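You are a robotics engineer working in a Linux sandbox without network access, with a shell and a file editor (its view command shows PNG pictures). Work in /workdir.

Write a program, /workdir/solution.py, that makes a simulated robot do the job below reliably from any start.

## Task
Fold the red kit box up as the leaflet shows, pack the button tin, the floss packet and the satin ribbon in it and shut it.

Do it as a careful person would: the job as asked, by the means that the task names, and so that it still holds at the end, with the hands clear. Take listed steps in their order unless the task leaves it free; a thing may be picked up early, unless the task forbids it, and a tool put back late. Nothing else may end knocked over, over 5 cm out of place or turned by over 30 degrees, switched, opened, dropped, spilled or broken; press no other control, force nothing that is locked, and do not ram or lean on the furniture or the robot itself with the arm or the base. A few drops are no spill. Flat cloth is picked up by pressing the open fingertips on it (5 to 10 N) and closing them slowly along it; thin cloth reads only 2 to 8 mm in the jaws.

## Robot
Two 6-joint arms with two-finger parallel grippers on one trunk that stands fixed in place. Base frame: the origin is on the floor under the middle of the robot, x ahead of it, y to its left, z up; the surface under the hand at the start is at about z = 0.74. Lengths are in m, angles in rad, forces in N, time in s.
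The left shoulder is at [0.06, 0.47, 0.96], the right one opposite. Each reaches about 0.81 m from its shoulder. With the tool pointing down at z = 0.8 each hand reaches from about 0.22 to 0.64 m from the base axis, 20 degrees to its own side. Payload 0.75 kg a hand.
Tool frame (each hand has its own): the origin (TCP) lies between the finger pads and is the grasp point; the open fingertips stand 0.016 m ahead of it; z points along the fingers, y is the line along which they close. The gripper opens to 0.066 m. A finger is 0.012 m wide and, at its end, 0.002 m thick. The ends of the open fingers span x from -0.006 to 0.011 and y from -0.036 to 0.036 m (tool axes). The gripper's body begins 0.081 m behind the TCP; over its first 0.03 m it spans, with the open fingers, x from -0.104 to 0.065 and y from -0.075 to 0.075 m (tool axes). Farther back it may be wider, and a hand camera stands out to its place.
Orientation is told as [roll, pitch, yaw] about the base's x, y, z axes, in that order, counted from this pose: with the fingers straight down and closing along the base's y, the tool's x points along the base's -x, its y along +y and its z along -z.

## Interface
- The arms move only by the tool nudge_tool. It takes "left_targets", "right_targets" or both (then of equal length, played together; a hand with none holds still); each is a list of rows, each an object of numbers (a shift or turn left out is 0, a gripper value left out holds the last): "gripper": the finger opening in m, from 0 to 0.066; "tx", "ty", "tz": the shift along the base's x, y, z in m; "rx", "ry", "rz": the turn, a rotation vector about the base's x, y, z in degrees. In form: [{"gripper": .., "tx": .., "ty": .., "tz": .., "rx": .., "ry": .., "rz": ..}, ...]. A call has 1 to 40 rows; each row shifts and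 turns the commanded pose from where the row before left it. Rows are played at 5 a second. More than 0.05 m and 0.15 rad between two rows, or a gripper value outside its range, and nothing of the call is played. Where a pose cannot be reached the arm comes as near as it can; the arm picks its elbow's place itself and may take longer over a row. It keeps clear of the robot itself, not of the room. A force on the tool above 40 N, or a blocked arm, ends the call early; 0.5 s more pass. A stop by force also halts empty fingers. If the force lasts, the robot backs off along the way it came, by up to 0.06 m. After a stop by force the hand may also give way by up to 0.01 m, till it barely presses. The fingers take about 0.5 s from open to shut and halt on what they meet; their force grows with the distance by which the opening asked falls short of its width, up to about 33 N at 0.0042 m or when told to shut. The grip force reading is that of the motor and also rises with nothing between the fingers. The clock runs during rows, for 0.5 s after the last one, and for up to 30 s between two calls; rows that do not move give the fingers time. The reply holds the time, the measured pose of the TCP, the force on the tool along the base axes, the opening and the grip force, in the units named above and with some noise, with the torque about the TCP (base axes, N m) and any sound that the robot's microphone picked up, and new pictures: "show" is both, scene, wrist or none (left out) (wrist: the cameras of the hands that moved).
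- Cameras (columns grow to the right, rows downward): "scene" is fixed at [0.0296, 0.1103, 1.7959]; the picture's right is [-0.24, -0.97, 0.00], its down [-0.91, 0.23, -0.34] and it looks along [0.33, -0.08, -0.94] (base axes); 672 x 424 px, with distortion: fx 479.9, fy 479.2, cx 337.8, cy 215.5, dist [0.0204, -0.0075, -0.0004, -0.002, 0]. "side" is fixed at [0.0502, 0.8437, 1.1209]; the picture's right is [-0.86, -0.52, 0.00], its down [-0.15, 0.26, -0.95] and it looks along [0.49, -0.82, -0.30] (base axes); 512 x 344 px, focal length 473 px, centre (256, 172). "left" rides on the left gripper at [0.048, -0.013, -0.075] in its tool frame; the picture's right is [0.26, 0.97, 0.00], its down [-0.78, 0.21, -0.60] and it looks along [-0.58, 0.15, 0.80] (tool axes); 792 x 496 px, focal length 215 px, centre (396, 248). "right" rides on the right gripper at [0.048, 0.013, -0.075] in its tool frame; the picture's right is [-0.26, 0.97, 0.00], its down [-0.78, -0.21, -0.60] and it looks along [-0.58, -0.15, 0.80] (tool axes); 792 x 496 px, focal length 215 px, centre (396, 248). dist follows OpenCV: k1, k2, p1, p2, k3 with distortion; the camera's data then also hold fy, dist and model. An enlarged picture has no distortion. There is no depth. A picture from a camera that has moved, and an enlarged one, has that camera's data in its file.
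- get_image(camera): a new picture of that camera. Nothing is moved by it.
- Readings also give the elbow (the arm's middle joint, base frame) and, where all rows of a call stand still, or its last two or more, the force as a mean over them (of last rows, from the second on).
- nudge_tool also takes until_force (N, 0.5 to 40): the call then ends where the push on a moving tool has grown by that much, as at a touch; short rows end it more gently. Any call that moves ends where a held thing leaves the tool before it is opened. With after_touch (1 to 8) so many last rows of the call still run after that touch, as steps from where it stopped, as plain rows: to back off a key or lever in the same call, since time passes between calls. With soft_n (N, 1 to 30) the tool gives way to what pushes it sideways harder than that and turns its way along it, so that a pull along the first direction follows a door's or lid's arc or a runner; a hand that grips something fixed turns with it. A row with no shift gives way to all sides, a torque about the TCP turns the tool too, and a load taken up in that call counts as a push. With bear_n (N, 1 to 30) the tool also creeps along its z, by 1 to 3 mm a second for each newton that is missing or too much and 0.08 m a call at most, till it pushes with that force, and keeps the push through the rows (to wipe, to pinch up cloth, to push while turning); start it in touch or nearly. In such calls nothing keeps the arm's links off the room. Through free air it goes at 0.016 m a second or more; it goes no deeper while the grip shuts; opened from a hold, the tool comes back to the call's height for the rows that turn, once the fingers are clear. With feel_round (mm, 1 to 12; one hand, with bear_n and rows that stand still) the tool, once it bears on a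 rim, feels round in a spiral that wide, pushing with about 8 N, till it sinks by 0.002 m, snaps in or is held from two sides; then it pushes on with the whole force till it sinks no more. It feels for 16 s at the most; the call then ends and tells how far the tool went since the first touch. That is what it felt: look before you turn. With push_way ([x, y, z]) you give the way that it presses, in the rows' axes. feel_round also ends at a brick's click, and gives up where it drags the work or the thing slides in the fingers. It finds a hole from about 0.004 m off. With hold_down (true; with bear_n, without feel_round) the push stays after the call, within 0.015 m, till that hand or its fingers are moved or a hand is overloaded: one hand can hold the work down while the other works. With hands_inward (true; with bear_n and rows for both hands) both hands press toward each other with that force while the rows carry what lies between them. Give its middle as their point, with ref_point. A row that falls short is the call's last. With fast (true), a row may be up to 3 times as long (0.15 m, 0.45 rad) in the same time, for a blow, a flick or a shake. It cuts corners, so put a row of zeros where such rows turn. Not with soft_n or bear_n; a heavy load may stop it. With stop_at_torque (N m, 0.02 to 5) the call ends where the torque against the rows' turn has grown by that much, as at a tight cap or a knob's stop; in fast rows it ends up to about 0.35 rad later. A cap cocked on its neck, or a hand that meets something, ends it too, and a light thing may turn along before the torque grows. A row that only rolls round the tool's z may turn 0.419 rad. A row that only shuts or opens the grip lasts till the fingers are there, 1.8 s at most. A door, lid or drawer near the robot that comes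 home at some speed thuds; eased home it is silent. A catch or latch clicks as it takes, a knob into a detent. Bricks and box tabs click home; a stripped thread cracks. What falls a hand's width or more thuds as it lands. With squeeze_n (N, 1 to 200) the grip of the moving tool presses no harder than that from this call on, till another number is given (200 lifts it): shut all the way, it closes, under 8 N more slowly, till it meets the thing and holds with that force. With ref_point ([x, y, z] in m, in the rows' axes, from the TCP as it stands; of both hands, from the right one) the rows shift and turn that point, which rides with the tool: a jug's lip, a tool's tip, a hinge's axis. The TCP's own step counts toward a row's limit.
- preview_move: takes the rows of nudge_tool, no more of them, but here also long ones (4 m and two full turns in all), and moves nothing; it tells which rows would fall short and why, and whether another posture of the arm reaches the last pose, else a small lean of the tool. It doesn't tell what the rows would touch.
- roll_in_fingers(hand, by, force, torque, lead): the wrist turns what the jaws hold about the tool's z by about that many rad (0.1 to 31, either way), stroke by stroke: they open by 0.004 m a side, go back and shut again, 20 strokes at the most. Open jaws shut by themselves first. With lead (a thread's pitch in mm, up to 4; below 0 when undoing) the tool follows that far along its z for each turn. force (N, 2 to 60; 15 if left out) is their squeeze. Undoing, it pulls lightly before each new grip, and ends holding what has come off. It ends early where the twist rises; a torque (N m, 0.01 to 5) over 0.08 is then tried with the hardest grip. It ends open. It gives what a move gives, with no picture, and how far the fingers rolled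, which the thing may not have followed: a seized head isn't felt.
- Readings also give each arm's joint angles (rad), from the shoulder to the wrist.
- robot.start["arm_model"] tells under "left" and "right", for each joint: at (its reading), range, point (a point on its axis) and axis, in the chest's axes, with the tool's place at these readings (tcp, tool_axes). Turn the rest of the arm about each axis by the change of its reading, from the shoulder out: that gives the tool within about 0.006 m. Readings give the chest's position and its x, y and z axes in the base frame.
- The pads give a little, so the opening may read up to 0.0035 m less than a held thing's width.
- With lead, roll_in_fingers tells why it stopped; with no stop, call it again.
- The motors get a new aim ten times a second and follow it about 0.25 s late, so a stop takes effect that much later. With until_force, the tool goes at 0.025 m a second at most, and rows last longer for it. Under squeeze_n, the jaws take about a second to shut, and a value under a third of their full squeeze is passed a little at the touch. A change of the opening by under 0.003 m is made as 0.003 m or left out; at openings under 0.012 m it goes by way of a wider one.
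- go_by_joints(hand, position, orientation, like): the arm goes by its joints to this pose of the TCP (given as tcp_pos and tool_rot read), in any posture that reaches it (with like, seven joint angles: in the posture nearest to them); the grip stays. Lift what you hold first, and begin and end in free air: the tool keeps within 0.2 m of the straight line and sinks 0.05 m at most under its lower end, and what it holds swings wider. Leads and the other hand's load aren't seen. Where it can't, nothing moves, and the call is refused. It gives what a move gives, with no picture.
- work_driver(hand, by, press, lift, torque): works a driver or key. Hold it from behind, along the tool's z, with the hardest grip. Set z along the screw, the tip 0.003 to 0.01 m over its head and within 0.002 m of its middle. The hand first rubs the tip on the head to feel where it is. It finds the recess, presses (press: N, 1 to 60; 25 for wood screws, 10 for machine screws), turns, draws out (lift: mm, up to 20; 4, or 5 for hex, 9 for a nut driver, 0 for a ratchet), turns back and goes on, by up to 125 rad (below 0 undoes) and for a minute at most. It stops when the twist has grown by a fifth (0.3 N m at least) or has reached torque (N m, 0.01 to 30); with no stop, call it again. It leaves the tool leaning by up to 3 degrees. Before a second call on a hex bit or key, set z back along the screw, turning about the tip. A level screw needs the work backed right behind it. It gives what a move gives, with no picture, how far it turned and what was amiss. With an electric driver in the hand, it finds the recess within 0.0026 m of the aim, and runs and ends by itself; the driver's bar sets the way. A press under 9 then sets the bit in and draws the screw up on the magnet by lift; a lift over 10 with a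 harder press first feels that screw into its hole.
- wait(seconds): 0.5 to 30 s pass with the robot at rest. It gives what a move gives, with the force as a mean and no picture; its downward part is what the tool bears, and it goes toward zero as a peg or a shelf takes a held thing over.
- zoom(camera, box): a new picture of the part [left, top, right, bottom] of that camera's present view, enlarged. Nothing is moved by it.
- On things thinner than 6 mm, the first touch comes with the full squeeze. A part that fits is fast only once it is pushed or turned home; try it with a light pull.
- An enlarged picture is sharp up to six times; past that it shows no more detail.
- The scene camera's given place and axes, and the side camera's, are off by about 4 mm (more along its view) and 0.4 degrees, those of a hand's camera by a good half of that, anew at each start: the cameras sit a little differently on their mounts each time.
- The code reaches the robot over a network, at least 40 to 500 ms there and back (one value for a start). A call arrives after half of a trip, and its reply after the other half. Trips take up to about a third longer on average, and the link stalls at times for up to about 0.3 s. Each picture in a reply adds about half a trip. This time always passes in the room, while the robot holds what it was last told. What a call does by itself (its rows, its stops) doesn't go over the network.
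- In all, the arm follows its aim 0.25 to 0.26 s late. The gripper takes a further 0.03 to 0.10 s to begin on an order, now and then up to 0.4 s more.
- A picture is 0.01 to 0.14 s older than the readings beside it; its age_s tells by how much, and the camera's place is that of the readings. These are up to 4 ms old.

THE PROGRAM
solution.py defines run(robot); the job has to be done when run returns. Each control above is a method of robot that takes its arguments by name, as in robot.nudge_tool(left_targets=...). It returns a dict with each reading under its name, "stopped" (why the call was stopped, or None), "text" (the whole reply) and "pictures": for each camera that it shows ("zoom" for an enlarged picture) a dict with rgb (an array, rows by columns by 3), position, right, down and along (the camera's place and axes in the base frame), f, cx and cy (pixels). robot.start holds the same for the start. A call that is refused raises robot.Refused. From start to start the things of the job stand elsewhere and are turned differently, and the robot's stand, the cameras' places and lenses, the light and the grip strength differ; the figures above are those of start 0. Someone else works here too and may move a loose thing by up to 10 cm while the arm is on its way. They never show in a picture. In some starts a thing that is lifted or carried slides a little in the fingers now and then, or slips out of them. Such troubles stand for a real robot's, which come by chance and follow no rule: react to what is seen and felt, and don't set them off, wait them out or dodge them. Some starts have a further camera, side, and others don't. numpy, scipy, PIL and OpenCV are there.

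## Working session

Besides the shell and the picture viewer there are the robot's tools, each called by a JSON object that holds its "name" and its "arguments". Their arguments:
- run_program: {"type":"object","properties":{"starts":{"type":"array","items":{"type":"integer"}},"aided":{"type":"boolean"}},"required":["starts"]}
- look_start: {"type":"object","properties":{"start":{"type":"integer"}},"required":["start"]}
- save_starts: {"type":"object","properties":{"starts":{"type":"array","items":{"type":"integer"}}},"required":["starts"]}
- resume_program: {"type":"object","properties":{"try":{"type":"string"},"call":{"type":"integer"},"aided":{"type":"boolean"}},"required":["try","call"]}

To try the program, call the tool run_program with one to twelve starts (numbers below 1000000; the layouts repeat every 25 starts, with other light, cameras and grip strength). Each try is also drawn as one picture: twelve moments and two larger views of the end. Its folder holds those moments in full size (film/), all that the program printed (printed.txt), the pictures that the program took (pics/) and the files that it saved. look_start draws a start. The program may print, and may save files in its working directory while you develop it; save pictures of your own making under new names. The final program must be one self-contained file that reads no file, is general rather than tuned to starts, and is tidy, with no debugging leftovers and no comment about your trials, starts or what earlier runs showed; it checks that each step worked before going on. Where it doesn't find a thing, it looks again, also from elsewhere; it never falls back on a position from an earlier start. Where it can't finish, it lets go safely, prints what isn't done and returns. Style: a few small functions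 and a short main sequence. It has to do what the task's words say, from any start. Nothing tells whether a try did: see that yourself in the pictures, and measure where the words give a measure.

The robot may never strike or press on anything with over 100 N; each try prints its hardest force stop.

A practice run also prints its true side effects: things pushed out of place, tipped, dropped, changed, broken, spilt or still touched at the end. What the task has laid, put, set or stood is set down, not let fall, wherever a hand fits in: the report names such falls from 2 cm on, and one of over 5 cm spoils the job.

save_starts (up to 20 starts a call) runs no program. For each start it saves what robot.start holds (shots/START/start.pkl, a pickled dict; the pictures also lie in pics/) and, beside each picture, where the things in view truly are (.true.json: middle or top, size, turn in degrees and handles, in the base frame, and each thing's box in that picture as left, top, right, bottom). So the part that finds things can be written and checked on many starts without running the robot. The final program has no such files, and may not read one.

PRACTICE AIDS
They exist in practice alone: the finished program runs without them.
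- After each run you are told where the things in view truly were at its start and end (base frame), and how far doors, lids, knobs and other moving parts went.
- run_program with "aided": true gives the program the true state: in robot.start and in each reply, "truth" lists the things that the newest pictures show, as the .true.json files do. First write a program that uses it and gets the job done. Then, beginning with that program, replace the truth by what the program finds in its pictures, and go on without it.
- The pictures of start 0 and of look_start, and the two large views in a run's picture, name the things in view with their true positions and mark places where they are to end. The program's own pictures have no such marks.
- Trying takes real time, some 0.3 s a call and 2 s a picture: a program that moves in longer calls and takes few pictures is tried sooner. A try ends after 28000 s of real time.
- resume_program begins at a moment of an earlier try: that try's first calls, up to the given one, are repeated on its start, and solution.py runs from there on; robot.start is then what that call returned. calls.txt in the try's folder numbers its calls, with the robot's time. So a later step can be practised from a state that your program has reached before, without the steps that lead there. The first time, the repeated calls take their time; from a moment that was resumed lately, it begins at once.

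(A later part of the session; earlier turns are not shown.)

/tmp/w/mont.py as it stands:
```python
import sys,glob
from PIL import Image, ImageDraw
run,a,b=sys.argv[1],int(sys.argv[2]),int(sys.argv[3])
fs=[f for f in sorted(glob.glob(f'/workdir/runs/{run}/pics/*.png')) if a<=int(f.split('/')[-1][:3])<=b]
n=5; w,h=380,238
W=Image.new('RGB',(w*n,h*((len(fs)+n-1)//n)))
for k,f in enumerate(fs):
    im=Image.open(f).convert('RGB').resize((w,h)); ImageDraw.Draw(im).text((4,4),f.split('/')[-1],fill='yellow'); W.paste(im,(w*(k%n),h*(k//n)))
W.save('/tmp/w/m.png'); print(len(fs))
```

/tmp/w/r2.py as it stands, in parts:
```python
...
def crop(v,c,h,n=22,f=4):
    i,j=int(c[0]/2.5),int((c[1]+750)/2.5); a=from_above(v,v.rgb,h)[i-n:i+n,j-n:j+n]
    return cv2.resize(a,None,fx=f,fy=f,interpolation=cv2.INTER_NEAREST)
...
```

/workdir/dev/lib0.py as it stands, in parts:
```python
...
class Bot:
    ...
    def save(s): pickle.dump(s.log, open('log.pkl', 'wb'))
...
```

View /workdir/runs/083_start179/film.png

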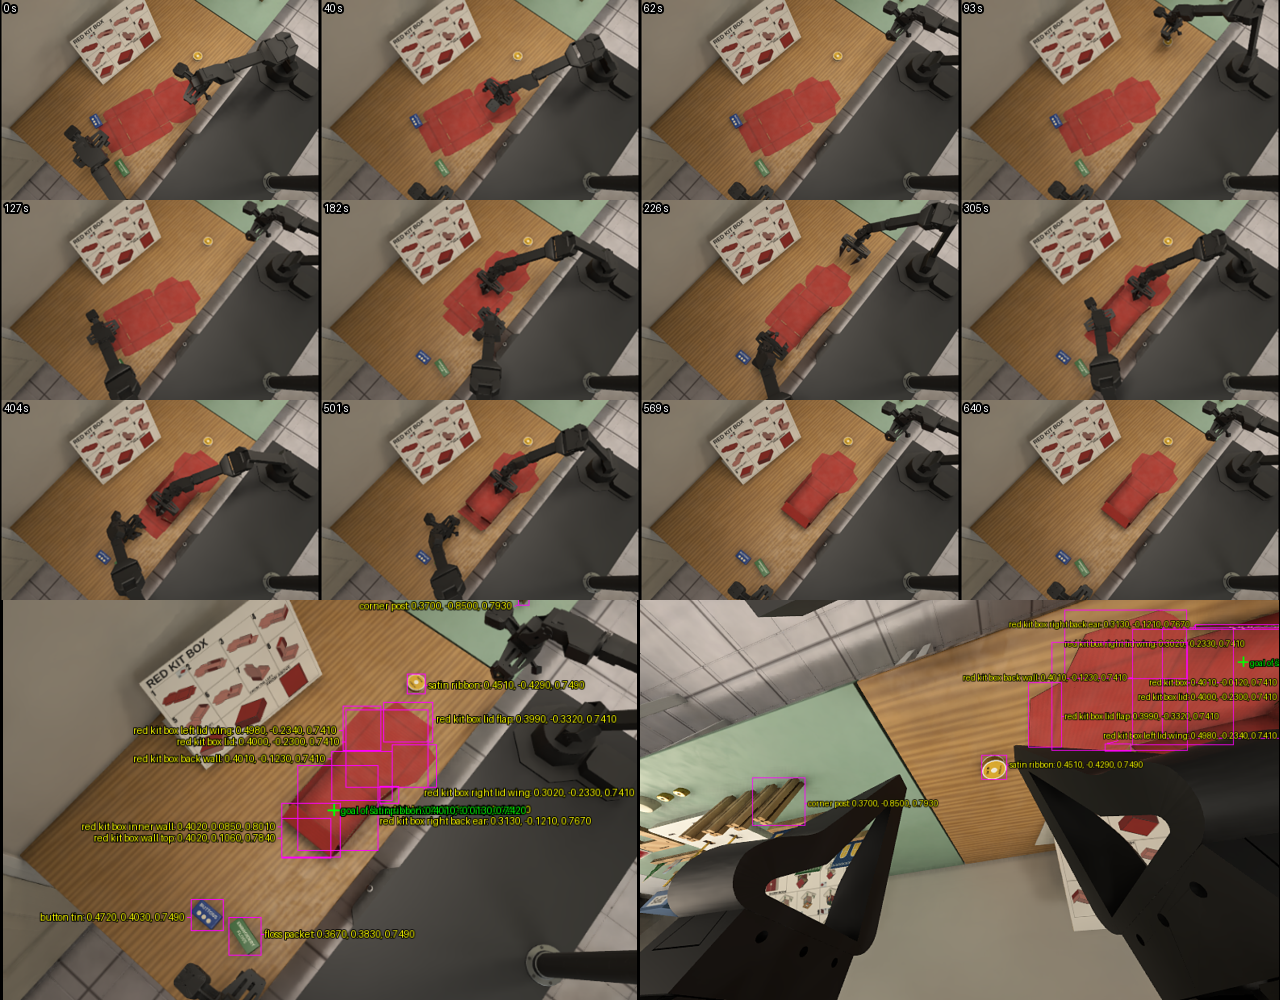

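View /workdir/runs/083_start182/film.png

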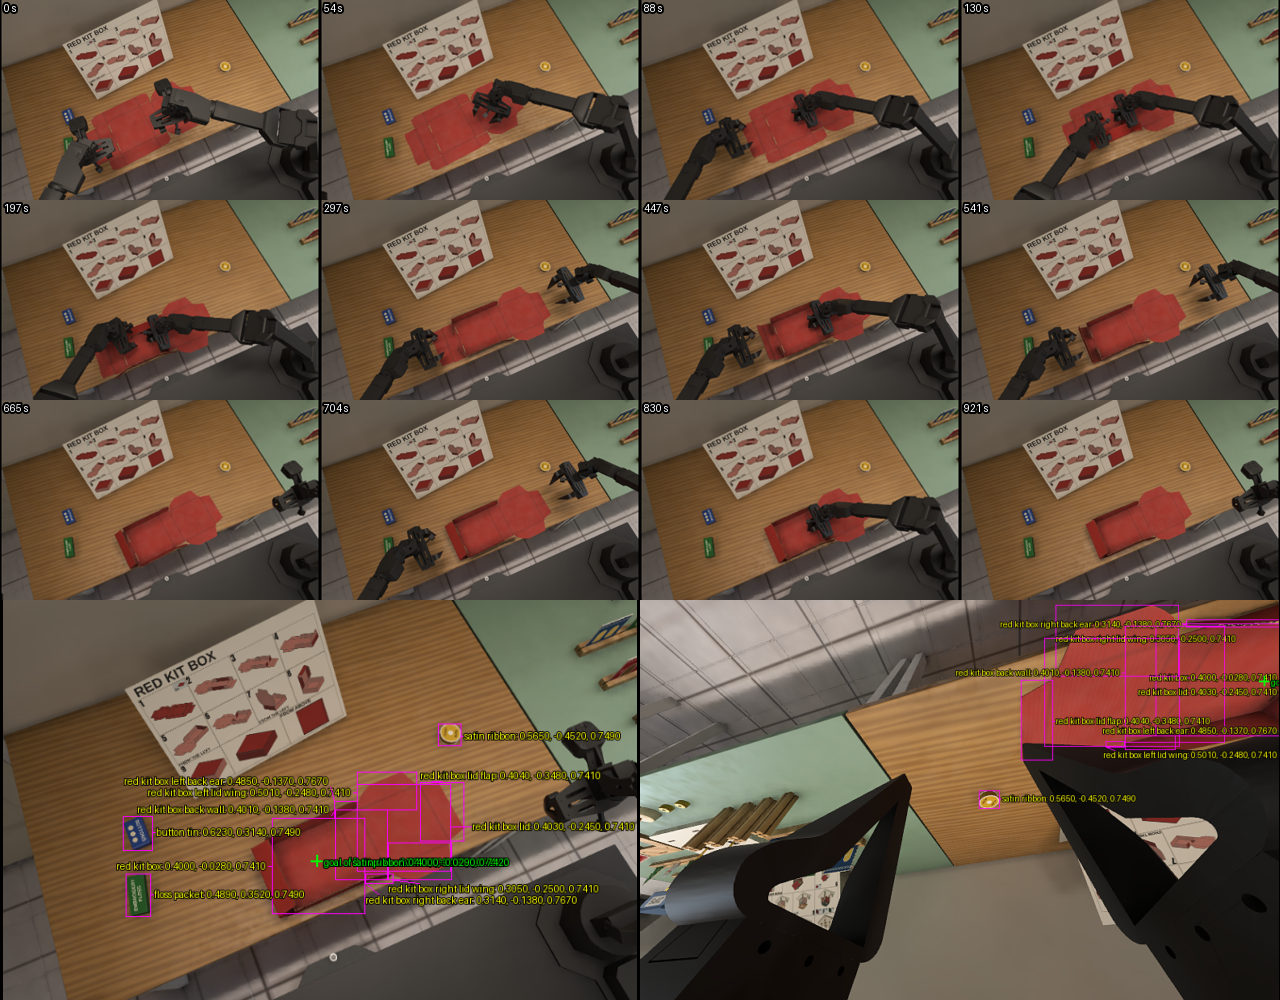

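```bash
cd /workdir/runs; ls 083_start179 083_start179/pics | head -120; grep -n "stop\|left the tool\|click" 083_start179/calls.txt | cut -c1-220 | head -30; sed -n 130,175p 083_start179/calls.txt | cut -c1-200
```

```text
083_start179:
calls.txt
film
film.png
pics
printed.txt
solution.py

083_start179/pics:
000_left.json
000_left.png
000_right.json
000_right.png
000_scene.json
000_scene.png
000_side.json
000_side.png
004_scene.json
004_scene.png
006_left.json
006_left.png
009_left.json
009_left.png
011_left.json
011_left.png
014_left.json
014_left.png
016_left.json
016_left.png
020_right.json
020_right.png
023_right.json
023_right.png
025_right.json
025_right.png
028_right.json
028_right.png
030_right.json
030_right.png
033_scene.json
033_scene.png
034_scene.json
034_scene.png
035_scene.json
035_scene.png
038_scene.json
038_scene.png
041_left.json
041_left.png
046_scene.json
046_scene.png
049_right.json
049_right.png
052_right.json
052_right.png
057_right.json
057_right.png
063_right.json
063_right.png
068_scene.json
068_scene.png
071_left.json
071_left.png
074_left.json
074_left.png
081_left.json
081_left.png
084_left.json
084_left.png
090_left.json
090_left.png
096_left.json
096_left.png
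106_left.json
106_left.png
107_scene.json
107_scene.png
111_left.json
111_left.png
118_left.json
118_left.png
125_left.json
125_left.png
126_scene.json
126_scene.png
135_left.json
135_left.png
136_scene.json
136_scene.png
140_left.json
140_left.png
146_left.json
146_left.png
154_left.json
154_left.png
155_scene.json
155_scene.png
160_left.json
160_left.png
168_left.json
168_left.png
170_left.json
170_left.png
177_left.json
177_left.png
178_scene.json
178_scene.png
187_left.json
187_left.png
188_scene.json
188_scene.png
190_left.json
190_left.png
198_left.json
198_left.png
203_left.json
203_left.png
209_left.json
209_left.png
215_left.json
130 276.1 s nudge_tool
131 278.1 s nudge_tool
132 279.2 s nudge_tool
133 279.3 s get_image
134 287.7 s nudge_tool
135 293.5 s nudge_tool
136 302.1 s wait
137 305.2 s nudge_tool
138 310.6 s nudge_tool
139 310.7 s get_image
140 312.6 s nudge_tool
141 312.7 s get_image
142 316.8 s nudge_tool
143 322.8 s nudge_tool
144 331.4 s wait
145 334.6 s nudge_tool
146 338.5 s nudge_tool
147 338.6 s get_image
148 339.4 s get_image
149 342.8 s nudge_tool
150 346.6 s nudge_tool
151 349.8 s nudge_tool
152 354.4 s nudge_tool
153 356.8 s nudge_tool
154 359.6 s nudge_tool
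155 362.4 s nudge_tool
156 362.5 s get_image
157 362.8 s get_image
158 365.3 s nudge_tool
159 365.4 s get_image
160 370.1 s nudge_tool
161 372.1 s nudge_tool
162 376.7 s nudge_tool
163 380.9 s nudge_tool
164 382.5 s nudge_tool
165 386.9 s nudge_tool
166 387.0 s get_image
167 390.1 s nudge_tool
168 394.2 s nudge_tool
169 395.8 s nudge_tool
170 400.2 s nudge_tool
171 400.3 s get_image
172 403.6 s nudge_tool
173 407.8 s nudge_tool
174 409.4 s nudge_tool
175 413.8 s nudge_tool
```

```bash
cd /workdir/runs; sed -n 175,265p 083_start179/calls.txt | awk '{printf "%s:%s:%s  ",$1,$2,substr($4,1,3)}'; echo; ls 083_start179/pics/*.png | tail -22 | xargs -n1 basename | tr '\n' ' '; echo; echo; sed -n 120,327p 083_start182/calls.txt | awk '{printf "%s:%s:%s ",$1,$2,substr($4,1,1)}'; echo;  ls 083_start182/pics/*.png | tail -42 | xargs -n1 basename | tr '\n' ' '; cat /workdir/dev/mont.py; ls 083_start179/film
```

```text
175:413.8:nud  176:413.9:get  177:417.2:nud  178:421.4:nud  179:423.0:nud  180:427.4:nud  181:427.5:get  182:430.4:nud  183:434.6:nud  184:436.2:nud  185:440.6:nud  186:440.7:get  187:443.6:nud  188:446.6:nud  189:448.6:nud  190:452.0:nud  191:456.8:nud  192:465.4:wai  193:468.5:nud  194:473.1:nud  195:473.2:get  196:473.8:get  197:477.3:nud  198:480.1:nud  199:482.1:nud  200:485.6:nud  201:488.6:nud  202:492.0:nud  203:495.0:nud  204:501.0:nud  205:509.7:nud  206:512.8:nud  207:513.9:nud  208:515.0:nud  209:516.6:nud  210:521.6:nud  211:522.8:nud  212:524.4:nud  213:530.4:nud  214:534.8:nud  215:534.9:get  216:540.1:nud  217:541.3:nud  218:541.3:get  219:546.5:nud  220:546.6:get  221:547.8:nud  222:549.4:nud  223:554.4:nud  224:555.4:nud  225:557.0:nud  226:558.2:nud  227:562.5:nud  228:562.6:get  229:567.8:nud  230:569.0:nud  231:569.1:get  232:574.0:nud  233:574.0:get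  234:575.2:nud  235:576.8:nud  236:581.6:nud  237:582.6:nud  238:584.2:nud  239:585.4:nud  240:589.9:nud  241:590.0:get  242:595.1:nud  243:596.3:nud  244:596.4:get  245:601.4:nud  246:601.5:get  247:602.7:nud  248:604.3:nud  249:609.0:nud  250:610.0:nud  251:611.6:nud  252:612.8:nud  253:617.2:nud  254:617.3:get  255:622.5:nud  256:623.7:nud  257:623.7:get  258:628.9:nud  259:629.0:get  260:630.2:nud  261:631.7:nud  262:636.5:nud  263:637.5:nud  264:639.1:nud  265:640.3:nud  
187_left.png 188_scene.png 190_left.png 198_left.png 203_left.png 209_left.png 215_left.png 220_left.png 230_left.png 231_scene.png 252_left.png 255_scene.png 257_left.png 265_left.png 268_scene.png 270_left.png 278_left.png 281_scene.png 283_left.png 291_left.png 294_scene.png 296_left.png 

120:321.0:g 121:324.0:n 122:328.0:n 123:329.6:n 124:334.0:n 125:334.1:g 126:337.4:n 127:341.6:n 128:343.2:n 129:347.6:n 130:347.7:g 131:351.1:n 132:355.1:n 133:356.7:n 134:361.1:n 135:361.2:g 136:364.1:n 137:368.1:n 138:369.7:n 139:374.1:n 140:374.2:g 141:377.6:n 142:381.6:n 143:383.2:n 144:387.6:n 145:387.7:g 146:391.1:n 147:395.1:n 148:396.7:n 149:401.1:n 150:401.2:g 151:404.1:n 152:408.1:n 153:409.7:n 154:414.1:n 155:414.2:g 156:417.2:n 157:420.2:n 158:422.1:n 159:425.6:n 160:430.2:n 161:438.8:w 162:442.0:n 163:446.6:n 164:446.7:g 165:447.3:g 166:450.8:n 167:453.6:n 168:455.5:n 169:458.9:n 170:461.9:n 171:465.3:n 172:468.3:n 173:474.4:n 174:483.0:n 175:485.9:n 176:487.4:n 177:488.6:n 178:490.2:n 179:495.0:n 180:496.2:n 181:497.8:n 182:503.8:n 183:508.3:n 184:508.4:g 185:513.6:n 186:514.8:n 187:514.8:g 188:519.9:n 189:519.9:g 190:520.2:g 191:524.9:n 192:528.5:n 193:532.1:n 194:534.5:n 195:537.5:n 196:540.5:n 197:540.5:g 198:540.9:g 199:545.7:n 200:549.3:n 201:552.9:n 202:555.3:n 203:558.5:n 204:561.7:n 205:561.8:g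 206:562.1:g 207:566.8:n 208:568.8:n 209:572.4:n 210:575.4:n 211:579.0:n 212:582.0:n 213:588.4:n 214:597.1:n 215:600.1:n 216:602.0:n 217:606.1:n 218:608.4:n 219:610.1:n 220:618.4:n 221:622.5:n 222:623.7:n 223:624.9:n 224:626.1:n 225:627.3:n 226:628.5:n 227:629.9:n 228:631.1:n 229:632.3:n 230:633.5:n 231:634.6:n 232:639.5:n 233:640.6:n 234:645.7:n 235:645.8:g 236:650.5:n 237:652.1:n 238:657.0:n 239:658.2:n 240:659.8:n 241:664.9:n 242:669.5:n 243:669.6:g 244:674.9:n 245:676.1:n 246:676.2:g 247:681.2:n 248:681.3:g 249:681.6:g 250:686.4:n 251:690.3:n 252:694.3:n 253:696.7:n 254:699.9:n 255:703.1:n 256:703.2:g 257:703.5:g 258:708.4:n 259:710.4:n 260:713.8:n 261:716.8:n 262:720.4:n 263:723.4:n 264:729.6:n 265:738.2:n 266:740.8:n 267:742.5:n 268:743.7:n 269:745.3:n 270:750.1:n 271:751.3:n 272:752.9:n 273:758.9:n 274:763.3:n 275:763.4:g 276:763.6:g 277:768.4:n 278:772.0:n 279:775.3:n 280:777.7:n 281:780.9:n 282:784.1:n 283:784.2:g 284:784.5:g 285:789.4:n 286:791.4:n 287:794.6:n 288:797.6:n 289:801.0:n 290:804.0:n 291:810.2:n 292:818.8:n 293:821.2:n 294:822.8:n 295:823.9:n 296:825.5:n 297:830.4:n 298:831.7:n 299:833.3:n 300:839.4:n 301:843.7:n 302:843.8:g 303:844.1:g 304:849.1:n 305:852.9:n 306:856.1:n 307:858.5:n 308:861.7:n 309:865.0:n 310:865.1:g 311:865.4:g 312:870.4:n 313:872.4:n 314:876.0:n 315:879.0:n 316:882.6:n 317:885.6:n 318:891.6:n 319:900.2:n 320:902.7:n 321:904.3:n 322:905.5:n 323:907.1:n 324:911.9:n 325:913.1:n 326:914.7:n 327:920.7:n 
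105_scene.png 110_left.png 118_left.png 120_left.png 128_left.png 129_scene.png 138_left.png 139_scene.png 141_left.png 149_left.png 155_left.png 160_left.png 166_left.png 172_left.png 177_left.png 183_left.png 188_left.png 199_left.png 200_scene.png 221_left.png 224_scene.png 226_left.png 227_scene.png 234_left.png 235_scene.png 242_left.png 243_scene.png 274_left.png 283_left.png 286_scene.png 288_left.png 289_scene.png 296_left.png 297_scene.png 316_left.png 317_scene.png 324_left.png 325_scene.png 344_left.png 345_scene.png 352_left.png 353_scene.png import sys, numpy as np
from PIL import Image, ImageDraw
# usage: mont.py out cols scale files...
out, cols, sc = sys.argv[1], int(sys.argv[2]), float(sys.argv[3]); fs = sys.argv[4:]
ims = [Image.open(f).convert('RGB') for f in fs]
ims = [i.resize((int(i.width*sc), int(i.height*sc)), Image.LANCZOS) for i in ims]
w, h = max(i.width for i in ims), max(i.height for i in ims)
M = Image.new('RGB', (w*cols, h*((len(ims)+cols-1)//cols)))
for k, (i, f) in enumerate(zip(ims, fs)):
    ImageDraw.Draw(i).text((3, 3), f.split('/')[-1], fill=(255, 255, 0))
    M.paste(i, (w*(k % cols), h*(k//cols)))
M.save(out)
00_0s.png
01_40s.png
02_62s.png
03_93s.png
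04_127s.png
05_182s.png
06_226s.png
07_305s.png
08_404s.png
09_501s.png
10_569s.png
11_640s.png
```

```bash
cd /workdir; cat src/c_box.py; cat dev/harness.py; cat dev/mk.py; cat dev/relock.py; cat dev/tolock.py; cat dev/b.py
```

```text
# ----------------------------------------------------------------- the box
# Box axes: x toward the far side, y toward the front wall, z up, origin in the
# middle of the base. With the lid on the left, that frame is a mirror image.

CARD = 1.6
ENDS = {"far": 1, "near": -1}


def mirrored(outline):
    return [(-x, y) for x, y in reversed(outline)]


def both_halves(outline):
    return outline + mirrored(outline)


def box_panels():
    """name: (parent, direction away from the crease, place of the crease, flat outline)"""
    panels = {
        "base": (None, Y, 0, both_halves([(81, -84.6), (81, 84.6)])),
        "front": ("base", Y, 84.6, both_halves([(81.7, 84.6), (81.7, 136.6)])),
        "rim": ("front", Y, 136.6, both_halves([(78.5, 136.6), (78.5, 141.5)])),
        "inner": ("rim", Y, 141.5, both_halves([(78.5, 141.5), (75.4, 191.5), (62.4, 191.5),
                                                (59.8, 193.6), (29, 193.6), (26.5, 191.5)])),
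        "back": ("base", -Y, 84.6, both_halves([(80.8, -136.4), (80.8, -84.6)])),
        "lid": ("back", -Y, 136.4, both_halves([(77.6, -298.5), (77.6, -136.4)])),
        "flap": ("lid", -Y, 298.5, both_halves([(61.3, -343.3), (73.5, -298.5)])),
    }
    side = [(81, -82.2), (133, -82.2), (133, 82.2), (81, 82.2)]
    front_ear = [(131.3, 82.2), (131.3, 122.5), (121, 141.8), (83.4, 141.8), (83.4, 82.2)]
    back_ear = [(83.5, -82.2), (83.5, -138.9), (121.4, -138.9), (131.3, -119.5), (131.3, -82.2)]
    wing = [(77.6, -294.3), (122.3, -276.3), (122.3, -190.7), (113.3, -173.2), (104, -158.9),
            (95, -149.2), (85.5, -143), (77.6, -141.5)]
    for end, out, shape in (("far", X, list), ("near", -X, mirrored)):
        panels[end + " side"] = ("base", out, 81, shape(side))
        panels[end + " front ear"] = (end + " side", Y, 82.2, shape(front_ear))
        panels[end + " back ear"] = (end + " side", -Y, 82.2, shape(back_ear))
        panels[end + " wing"] = ("lid", out, 77.6, shape(wing))
    return panels


PANELS = box_panels()
SLOT = [(26.3, 78), (26.3, 82), (63.3, 82), (63.3, 78)]
SLOTS = [SLOT, mirrored(SLOT)]


class Box:
    """Where the box lies, and how far each crease is folded; the inner wall's angle includes the rim's."""

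    def __init__(self, frame, angles=None):
        self.frame = frame
        self.angles = dict(angles or dict.fromkeys(PANELS, 0.0))

    @property
    def yaw(self):
        return np.degrees(np.arctan2(self.frame[1, 0], self.frame[0, 0]))

    def folded(self, angles):
        return Box(self.frame, {**self.angles, **angles})

    def panel(self, name):
        """The transform from the flat blank to where this panel is now."""
        parent, out, crease, _ = PANELS[name]
        if parent is None:
            return self.frame
        angle = self.angles[name] - (self.angles["rim"] if name == "inner" else 0)
        return self.panel(parent) @ turn(np.cross(out, Z), angle, out * crease)

    def spot(self, name, along, out, above=0.0):
        """A place on a panel: along its crease, out from it, and above its inner face's plane."""
        _, direction, crease, _ = PANELS[name]
        sideways = abs(np.cross(direction, Z))
        return carry(self.panel(name), sideways * along + direction * (crease + out) + Z * above)

    def way(self, direction, name="base"):
        return self.panel(name)[:3, :3] @ direction

    def slope(self, name):
        """How steeply a panel rises from its crease."""
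        return np.degrees(np.arcsin(self.way(PANELS[name][1], name)[2]))

    @property
    def top(self):
        """The height of the highest corner over the table."""
        return max(carry(self.panel(name), np.pad(panel[3], ((0, 0), (0, 1))))[:, 2].max()
                   for name, panel in PANELS.items()) - TABLE

    def axes(self, lean, bulge):
        """Tool axes with the wrist leaning by so many degrees toward the box's x and y."""
        return tool_axes(self.way([*np.tan(np.radians(lean)), 1]), self.way(bulge))


def lying_at(x, y, yaw, hand_side):
    """Frame of a box whose front wall faces the left (+1) or the right (-1) arm."""
    return pose((x, y, TABLE + CARD / 2), about_z(np.radians(yaw)) @ np.diag([1, hand_side, 1]))


# ======================= DEV HARNESS =======================
import pickle, traceback, base64, inspect, time
np.set_printoptions(precision=1, suppress=True, linewidth=220)
def short_name(n, side):
    n = n[12:]; r, l = ('near', 'far') if side > 0 else ('far', 'near')
    n = n.replace('right', r).replace('left', l).replace('lid wing', 'wing')
    return {'front wall': 'front', 'wall top': 'rim', 'inner wall': 'inner', 'back wall': 'back', 'lid flap': 'flap'}.get(n, n)
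class Proxy:
    def __init__(s, robot): s.r = robot; s.start = robot.start; s.Refused = robot.Refused; s.n = 0; s.truth = robot.start.get('truth'); s.last = robot.start; s.snaps = {}; s.looks = []; s.calls = []; s.known = {}
    def __getattr__(s, name):
        def f(**kw):
            r = getattr(s.r, name)(**kw); s.n += 1
            if r.get('pictures'): s.truth = r.get('truth'); s.known.update({t['name']: t for t in s.truth or []})
            if 'clock' in r: s.last = r
            s.calls.append((s.n, name, kw, {k: v for k, v in r.items() if k != 'pictures'}))
            if r.get('heard') or r['stopped']: print(f'  #{s.n} !!', (r['stopped'] or '')[:150], r.get('heard') or '', where())
            return r
        return f
def where(): return '<'.join([s.function for s in inspect.stack(0)[2:9] if s.function not in ('send', 'go', 'play', 'f', 'look', 'survey', 'persist', 'run', '<lambda>')][:3])
def true_box(job):
    side = job.side; T = job.robot.truth or []; ang = dict(job.box.angles); piv = {}; c = None
    for t in T:
        if t['name'] == 'red kit box': c = t
        elif 'now' in t and t['name'].startswith('red kit box'):
            n = short_name(t['name'], side)
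            if n in PANELS: piv[n] = 1000 * np.array(t['pivot'])
    for k, t in job.robot.known.items():
        if 'now' in t and k.startswith('red kit box'): ang[short_name(k, side)] = t['now']
    if 'red kit box inner wall' in job.robot.known: ang['inner'] += ang['rim']
    G = getattr(job, 'G', np.eye(4)); b0 = Box(inv(G) @ job.box.frame, ang)
    def f(x):
        b = shifted(b0, x); e = [x * 1e-3]
        if c: e.append(b.frame[:2, 3] - 1000 * np.array(c['centre'][:2]))
        for n, p in piv.items():
            e.append(np.cross(p - b.spot(n, 0, 0), b.way(np.cross(PANELS[n][1], Z), n)) * (1 if PANELS[n][0] == 'base' or abs(ang[PANELS[n][0]]) < 2 else 0.3))
        return np.concatenate(e)
    return Box(G @ shifted(b0, least_squares(f, np.zeros(3)).x).frame, ang), c, set(piv)
def abbr(n): return ''.join(w[0] for w in n.split()) if ' ' in n else n
def place_of(b): return f"({b.frame[0,3]:.0f},{b.frame[1,3]:.0f},{b.yaw:.1f})"
def brief(b): return place_of(b) + ' ' + ' '.join(f"{abbr(n)}={a:.0f}" for n, a in b.angles.items() if abs(a) > 1.5)
_look, _agreement, _play, _find_item, _persist, _adjust = look, agreement, play, find_item, persist, adjust
LAST = {}; VERB = [0]
def agreement(view, box):
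    LAST.update(view=view, box=box, agree=_agreement(view, box)); return LAST['agree']
def look(job, arm, *creases, doubt=3):
    belief = (job.box.frame, dict(job.box.angles)); LAST.pop('agree', None)
    try: _look(job, arm, *creases, doubt=doubt)
    finally:
        if 'agree' in LAST:
            e = LAST['box']; b, c, seen = true_box(job); d = e.frame[:2, 3] - b.frame[:2, 3]
            job.robot.looks.append(dict(n=job.robot.n, arm=arm.name, camera=LAST['view'].camera, creases=creases, belief=belief, true=(b.frame, dict(b.angles)), seen=seen, doubt=doubt))
            odd = norm(d) > 3 or abs(e.yaw - b.yaw) > 1.2
            print(f'  #{job.robot.n} {"F" if arm is job.front else "L"}', *(f'{abbr(n)} {e.angles[n]:.0f}/{b.angles[n]:.0f}' for n in creases + ('flap',) * ('lid' in creases)), place_of(e) if odd or not creases else '',
                  f'ERR {d} {e.yaw - b.yaw:.1f}' if odd else '', f"a={LAST['agree']:.2f}" if LAST['agree'] < 0.7 else '', f"tilt {c['tilt']}" if c and c['tilt'] else '')
def adjust(job, shots):
    LAST['cal'] = (len(shots), round(_adjust(job, shots), 1)); return LAST['cal'][1]
def find_item(view, name, *a):
    p = _find_item(view, name, *a); r = JOB.robot; t = r.known.get(name); w = where(); tp = t and carry(getattr(JOB, 'G', np.eye(4)), 1000 * np.array(t['centre']))
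    e = p[:2] - tp[:2] if t and p is not None else None
    if not {'clear_table', 'check_contents'} & set(w.split('<')[:2]) and 'contents_show' not in w or (e is not None and norm(e) > 12):
        print(f'  #{r.n} {name.split()[1]}', p if p is None else p.round(), f'err {e}' if e is not None and norm(e) > 2.5 else '', f"true {tp} {t['yaw']} tilt {t['tilt']}" if t and (p is None or t['tilt']) else '', w.replace('sight<', '').split('<')[0])
    return p
def play(plans, **o):
    try: _play(plans, **o)
    finally:
      for self in plans:
        r = self.robot.last; e = self.tool[:3, 3] - self.goal[:3, 3]
        if VERB[0]: print(f"#{self.robot.n} t={r['clock']:.0f} {self.name[0]} {where()} err{e} rot{rotation_between(self.goal, self.tool)} F{np.array(r[self.name+'_wrist_force'])} w={self.opening:.1f}")
def snap(job, name):
    st = {k: v for k, v in job.__dict__.items() if k not in ('robot', 'arms', 'box')}
    job.robot.snaps[name] = (job.robot.n, pickle.dumps((st, [{k: v for k, v in a.__dict__.items() if k not in ('robot', 'other')} for a in job.arms], job.box.frame, job.box.angles)))
def restore(job, n, blob):
    st, arms, frame, angles = pickle.loads(base64.b64decode(blob)); job.__dict__.update(st); job.box = Box(frame, angles); job.robot.n = n
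    for a, d in zip(job.arms, arms): a.__dict__.update(d)
NAMES = 'cal near far ears front lock fear near_ear back7 fwing nwing flap back tin floss ribbon shut'.split()
def steps(job, last=None):
    for name, (_, place, step) in list(zip(NAMES, STEPS))[NAMES.index(FROM) + 1 if FROM in NAMES else 0:]:
        if not persist(job, place, step): print('GAVE UP', name); break
        if name == 'cal': job.G = job.box.frame @ inv(true_box(job)[0].frame); print('  cal', LAST['cal'], 'side', job.side, place_of(job.box), 'G', job.box.frame[:2, 3] - carry(inv(job.G), job.box.frame[:3, 3])[:2])
        snap(job, name); print(f'== {name} #{job.robot.n} t={job.robot.last["clock"]:.0f}')
        if name == last: return
    let_go(job); job.scene(); print('END', brief(true_box(job)[0]), f't={job.robot.last["clock"]:.0f}')
def tip_in_box(job, arm, finger=None):
    T = arm.tool; return carry(inv(job.box.frame), T[:3, 3] + fingertip(T[:3, :3], arm.opening, finger, [-Z])) + [0, 0, CARD / 2]
def force(job, arm): return inv(job.box.frame)[:3, :3] @ job.robot.last[arm.name + '_wrist_force']
def run(robot):
    global JOB
    robot = Proxy(robot); JOB = job = Job(robot)
    try:
        if RESUME: restore(job, *min(RESUME, key=lambda r: norm(np.subtract(r[0], robot.start['left_joint angles'] + robot.start['right_joint angles'])))[1:])
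        if RESUME: snap(job, 'resumed')
        script(job)
    except Exception: print(traceback.format_exc())
    pickle.dump((robot.snaps, robot.looks, robot.calls), open('dev.pkl', 'wb'))
    print('\n' * 3000)
"""mk.py script.py [snapname try...]: build solution.py for a dev run"""
import sys,glob,pickle,base64
s=''.join(open(f).read() for f in sorted(glob.glob('/workdir/src/[a-y]_*.py')))+open('/workdir/dev/harness.py').read()
res=[]
for t in sys.argv[3:]:
    d=glob.glob(f'/workdir/runs/{t}*')[0]; snaps,_,calls=pickle.load(open(d+'/dev.pkl','rb')); n,blob=snaps[sys.argv[2]]
    q=[r['left_joint angles']+r['right_joint angles'] for k,_,_,r in calls if k<=n and 'left_joint angles' in r][-1]
    res.append((q,n,base64.b64encode(blob).decode())); print('resume',d.split('/')[-1],'call',n)
s+=f'RESUME = {res!r}\nFROM = {(sys.argv+[None])[2]!r}\n'+open(sys.argv[1]).read()
compile(s,'solution.py','exec'); open('/workdir/solution.py','w').write(s)
_pinch_hem = pinch_hem; FORCED = [0]
def pinch_hem(job):
    FORCED[0] += 1
    if FORCED[0] == 1 and job.side < 0: print('  forced retry'); return False
    return _pinch_hem(job)
def script(job): steps(job)
def script(job): steps(job, 'lock')
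"""b.py NNN [full]: brief log of a run, one line per step"""
import sys,glob,re
for d in sorted(glob.glob(f'/workdir/runs/{sys.argv[1]}*')):
    print('#####',d.split('/')[-1]); cur=[]; last=None; out=[]
    for l in open(d+'/printed.txt'):
        l=re.sub(r'\(the readings are.*','',l.strip())
        if not l or 'was stopped' in l or 'were stopped' in l: continue
        if l.startswith('=='):
            out.append(l[3:].split(' t=')[0].replace(' #','#')+': '+' '.join(cur)); cur=[]; last=None; continue
        m=re.match(r'#\d+ [FL] \([-\d,.]+\)\s*(a=\S+)?$',l)
        if m: continue
        m=re.match(r'#\d+ [FL] (\w+) (-?\d+/-?\d+)\s*(a=0\.[56]\d|a=0.70)?$',l)
        if m and len(sys.argv)<3:
            if m[2] not in ('0/0','-0/0') or last==m[1]: cur.append(m[2])
            last=m[1]; continue
        m=re.match(r'#\d+ (tin|packet|ribbon) \[[^]]*\]\s+\w+$',l)
        if m and len(sys.argv)<3: cur.append('.'); continue
        m=re.match(r'#\d+ (tin|packet|ribbon) \[[^]]*\]\s+(err \[([^]]*)\])?\s*(true.*tilt [0-5] )?\s*\w+$',l)
        if m and len(sys.argv)<3 and (not m[3] or max(abs(float(x)) for x in m[3].split())<7.5): cur.append('.'); continue
        m=re.match(r'#(\d+) (tin|packet|ribbon) None.*tilt (\d+) (\w+)$',l)
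        if m and len(sys.argv)<3:
            if sum('none' in c for c in cur)<4: cur.append(f'#{m[1]}:{m[2]}-none-{m[4]}'+(f'-tilt{m[3]}' if int(m[3])>5 else ''))
            continue
        if 'click, click' in l: cur.append('clicks'); continue
        if l.startswith('cal ('): cur.append(re.sub(r'np.float64|G .*','',l[4:])); continue
        m=re.match(r'#\d+ [FL] (\w+) (-?\d+/-?\d+) \(.*ERR \[([^]]*)\]',l)
        if re.match(r"#\d+ F back \d+/\d+ lid", l): cur.append(re.sub(r"#\d+ F | flap.*", "", l)); continue
        if m and len(sys.argv)<3: cur.append(m[2]+f'(e{max(abs(float(x)) for x in m[3].split()):.0f})'); continue
        cur.append('{'+re.sub(r'\s+',' ',l)[:130]+'}')
    print(' | '.join(out+[' '.join(cur)])[:1500])
```

```bash
cd /workdir/runs; python3 - <<'E'
from PIL import Image, ImageDraw
fs=['083_start179/pics/230_left.png','083_start179/pics/252_left.png','083_start182/pics/199_left.png','083_start182/pics/221_left.png','083_start182/pics/274_left.png','083_start182/pics/316_left.png']
M=Image.new('RGB',(1500,1380))
for k,f in enumerate(fs):
    im=Image.open(f).convert('RGB').crop((196,100,596,345)).resize((750,460),Image.LANCZOS).point(lambda v:255*(v/255)**0.7); ImageDraw.Draw(im).text((3,3),f,fill=(255,255,0)); M.paste(im,(750*(k%2),460*(k//2)))
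M.save('/tmp/w/a.png')
E
```

```text
(no output)
```

View /tmp/w/a.png

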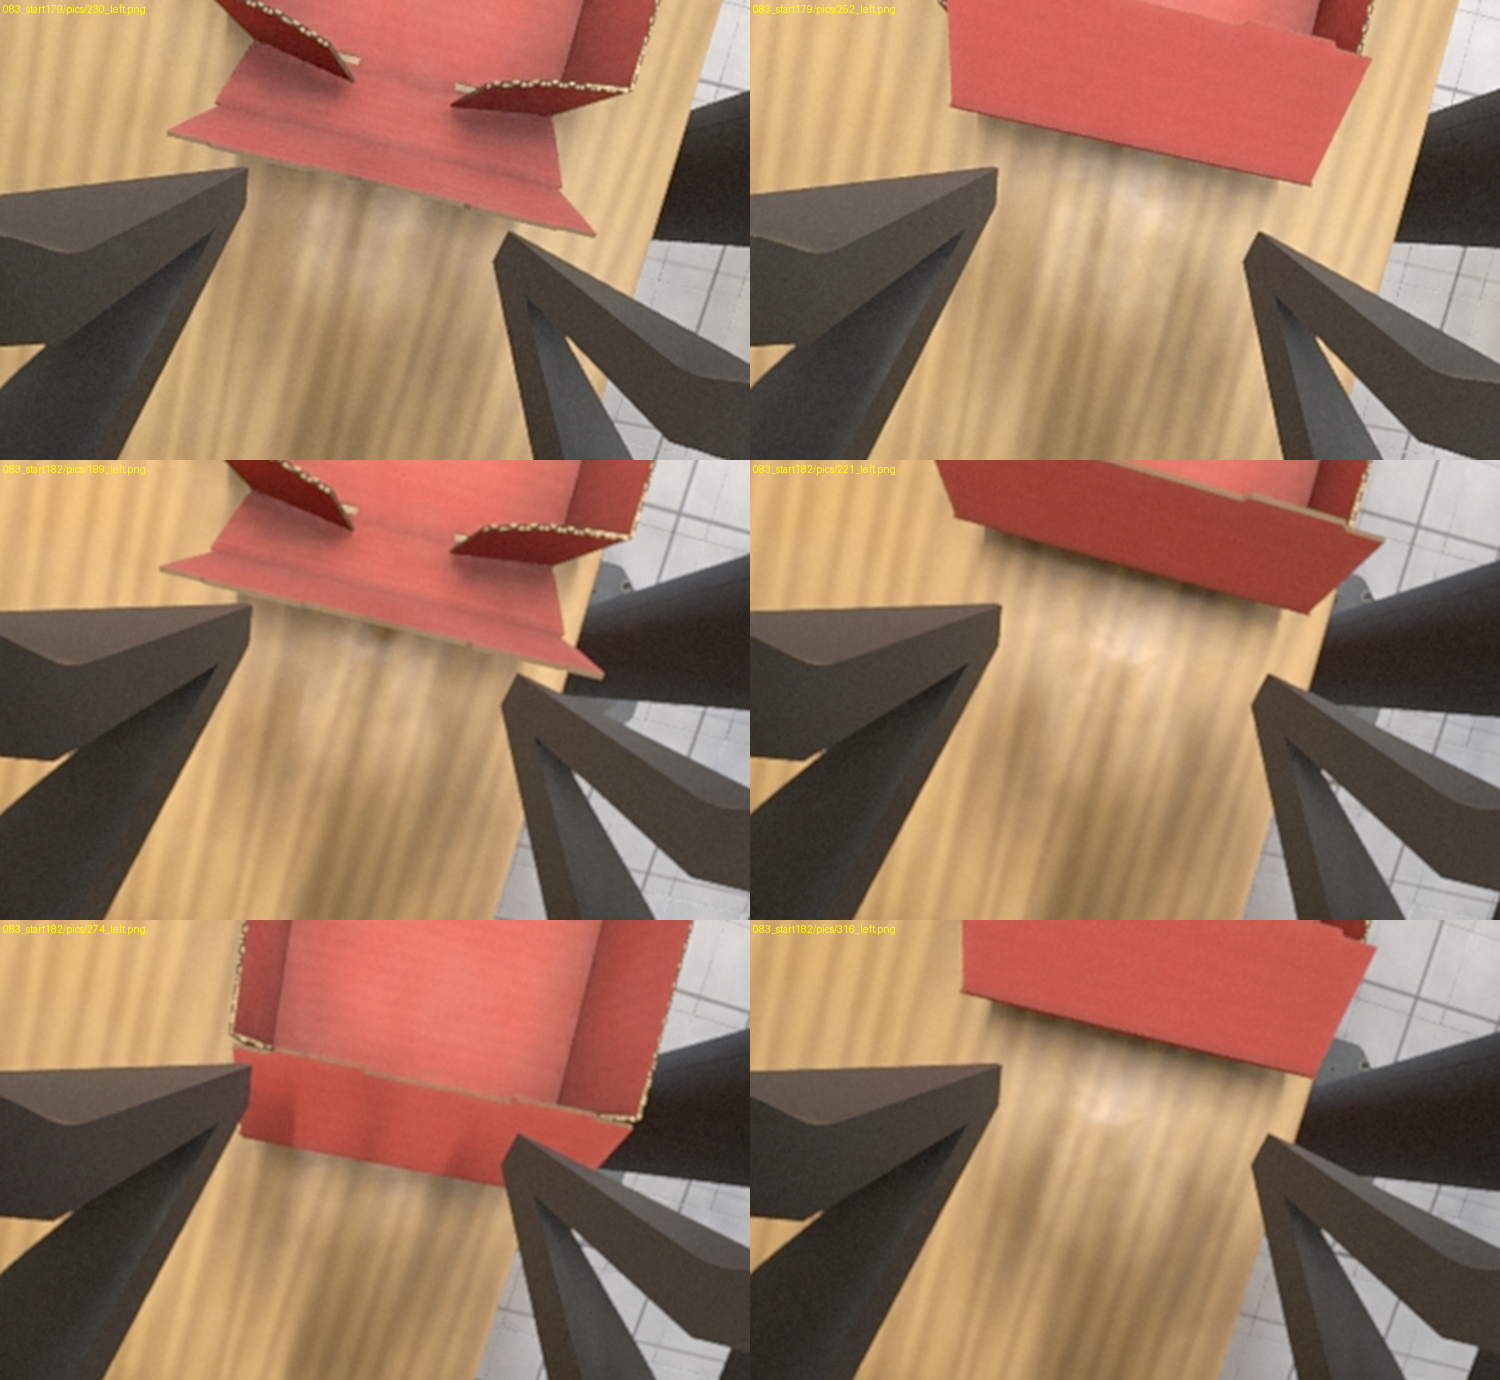

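```bash
cd /workdir; cat > solution.py <<'E'
def show(r):
    print({k: v for k, v in r.items() if k in ('left_tcp_pos','left_tool_rot','left_wrist_force','left_gripper_width','left_grip_force','right_wrist_force','stopped')})
    print([(t['name'][12:], t.get('now'), t['centre'] if t['name']=='red kit box' else '') for t in r.get('truth') or [] if t['name'].startswith('red kit box') and ('now' in t and abs(t['now'])>1 or t['name']=='red kit box')])
def run(robot):
    show(robot.start)
    for c in ('left','right','scene','side'):
        try: show(robot.get_image(camera=c))
        except robot.Refused: pass
    print('\n'*3000)
E
```

```text
(no output)
```

{"name": "resume_program", "arguments": {"try": "083_start182", "call": 175, "aided": true}}

```text
start 182: the program ran to its end; ended at 486 s after 4 calls; force stops 0; side effects: kit box is still touched; kit box front is still touched; kit box roll is still touched; kit box inner is still touched; picture: runs/084_start182/film.png
truly, at the start (base frame, m): red kit box middle [0.459, 0.079, 0.741], turned -176.0 degrees; button tin middle [0.623, 0.314, 0.749], turned -178.0 degrees; red kit box inside top [0.459, 0.078, 0.742], turned -176.0 degrees; floss packet middle [0.489, 0.352, 0.749], turned -9.0 degrees; satin ribbon middle [0.565, -0.452, 0.749], turned 145.0 degrees; red kit box right front ear middle [0.344, 0.182, 0.741], turned to -0.0 degrees (shut 90.0, open 0.0); red kit box wall top middle [0.448, 0.218, 0.741], turned to -0.0 degrees (shut 90.0, open 0.0); red kit box inner wall middle [0.446, 0.246, 0.741], turned to -0.0 degrees (shut 90.0, open 0.0); red kit box front wall middle [0.45, 0.19, 0.741], turned to -0.0 degrees (shut 90.0, open 0.0); red kit box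 right back ear middle [0.361, -0.038, 0.741], turned to 0.0 degrees (shut 90.0, open 0.0); red kit box right side middle [0.352, 0.071, 0.741], turned to -0.0 degrees (shut 90.0, open 0.0); red kit box right lid wing middle [0.378, -0.149, 0.741], turned to 0.0 degrees (shut 90.0, open 0.0); red kit box back wall middle [0.467, -0.031, 0.741], turned to -0.0 degrees (shut 90.0, open 0.0); red kit box lid middle [0.475, -0.138, 0.741], turned to 0.0 degrees (shut 90.0, open 0.0); red kit box left front ear middle [0.556, 0.199, 0.741], turned to -0.0 degrees (shut 90.0, open 0.0); red kit box left side middle [0.565, 0.088, 0.741], turned to -0.0 degrees (shut 90.0, open 0.0)
truly, at the end (base frame, m): red kit box middle [0.402, -0.016, 0.741], turned -180.0 degrees; button tin middle [0.623, 0.314, 0.749], turned -178.0 degrees; red kit box inside top [0.402, -0.017, 0.742], turned -180.0 degrees; floss packet middle [0.489, 0.352, 0.749], turned -9.0 degrees; satin ribbon middle [0.565, -0.452, 0.749], turned 145.0 degrees; red kit box back wall middle [0.403, -0.126, 0.741], turned to 0.0 degrees (shut 90.0, open 0.0); red kit box wall top middle [0.402, 0.066, 0.795], turned to 47.3 degrees (shut 90.0, open 0.0); red kit box inner wall middle [0.402, 0.04, 0.789], turned to 59.2 degrees (shut 90.0, open 0.0); red kit box front wall middle [0.402, 0.069, 0.767], turned to 90.8 degrees (shut 90.0, open 0.0); red kit box left side middle [0.485, -0.016, 0.767], turned to 85.8 degrees (shut 90.0, open 0.0); red kit box left back ear middle [0.486, -0.126, 0.767], turned to -0.6 degrees (shut 90.0, open 0.0); red kit box right back ear middle [0.313, -0.125, 0.766], turned to -15.3 degrees (shut 90.0, open 0.0); red kit box right side middle [0.32, -0.016, 0.767],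 turned to 87.7 degrees (shut 90.0, open 0.0); red kit box lid middle [0.403, -0.233, 0.741], turned to -0.0 degrees (shut 90.0, open 0.0); red kit box right lid wing middle [0.305, -0.237, 0.741], turned to 0.1 degrees (shut 90.0, open 0.0); red kit box left lid wing middle [0.501, -0.237, 0.741], turned to 0.1 degrees (shut 90.0, open 0.0)
truly, parts that move: red kit box right front ear turns from 90 (shut) to 0 (open) degrees: -0 at the start, -33.2 to 135.1 on the way, 101.5 at the end; red kit box wall top turns from 90 (shut) to 0 (open) degrees: -0 at the start, -0 to 57.8 on the way, 47.3 at the end; red kit box inner wall turns from 90 (shut) to 0 (open) degrees: -0 at the start, -0.2 to 59.2 on the way, 59.2 at the end; red kit box front wall turns from 90 (shut) to 0 (open) degrees: -0 at the start, -0 to 90.8 on the way, 90.8 at the end; red kit box right back ear turns from 90 (shut) to 0 (open) degrees: 0 at the start, -33.2 to 0 on the way, -15.3 at the end; red kit box right side turns from 90 (shut) to 0 (open) degrees: -0 at the start, -0 to 151.2 on the way, 87.7 at the end; red kit box right lid wing turns from 90 (shut) to 0 (open) degrees: 0 at the start, 0 to 0.1 on the way, 0.1 at the end; red kit box back wall turns from 90 (shut) to 0 (open) degrees: -0 at the start, -0.1 to -0 on the way, 0 at the end
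```

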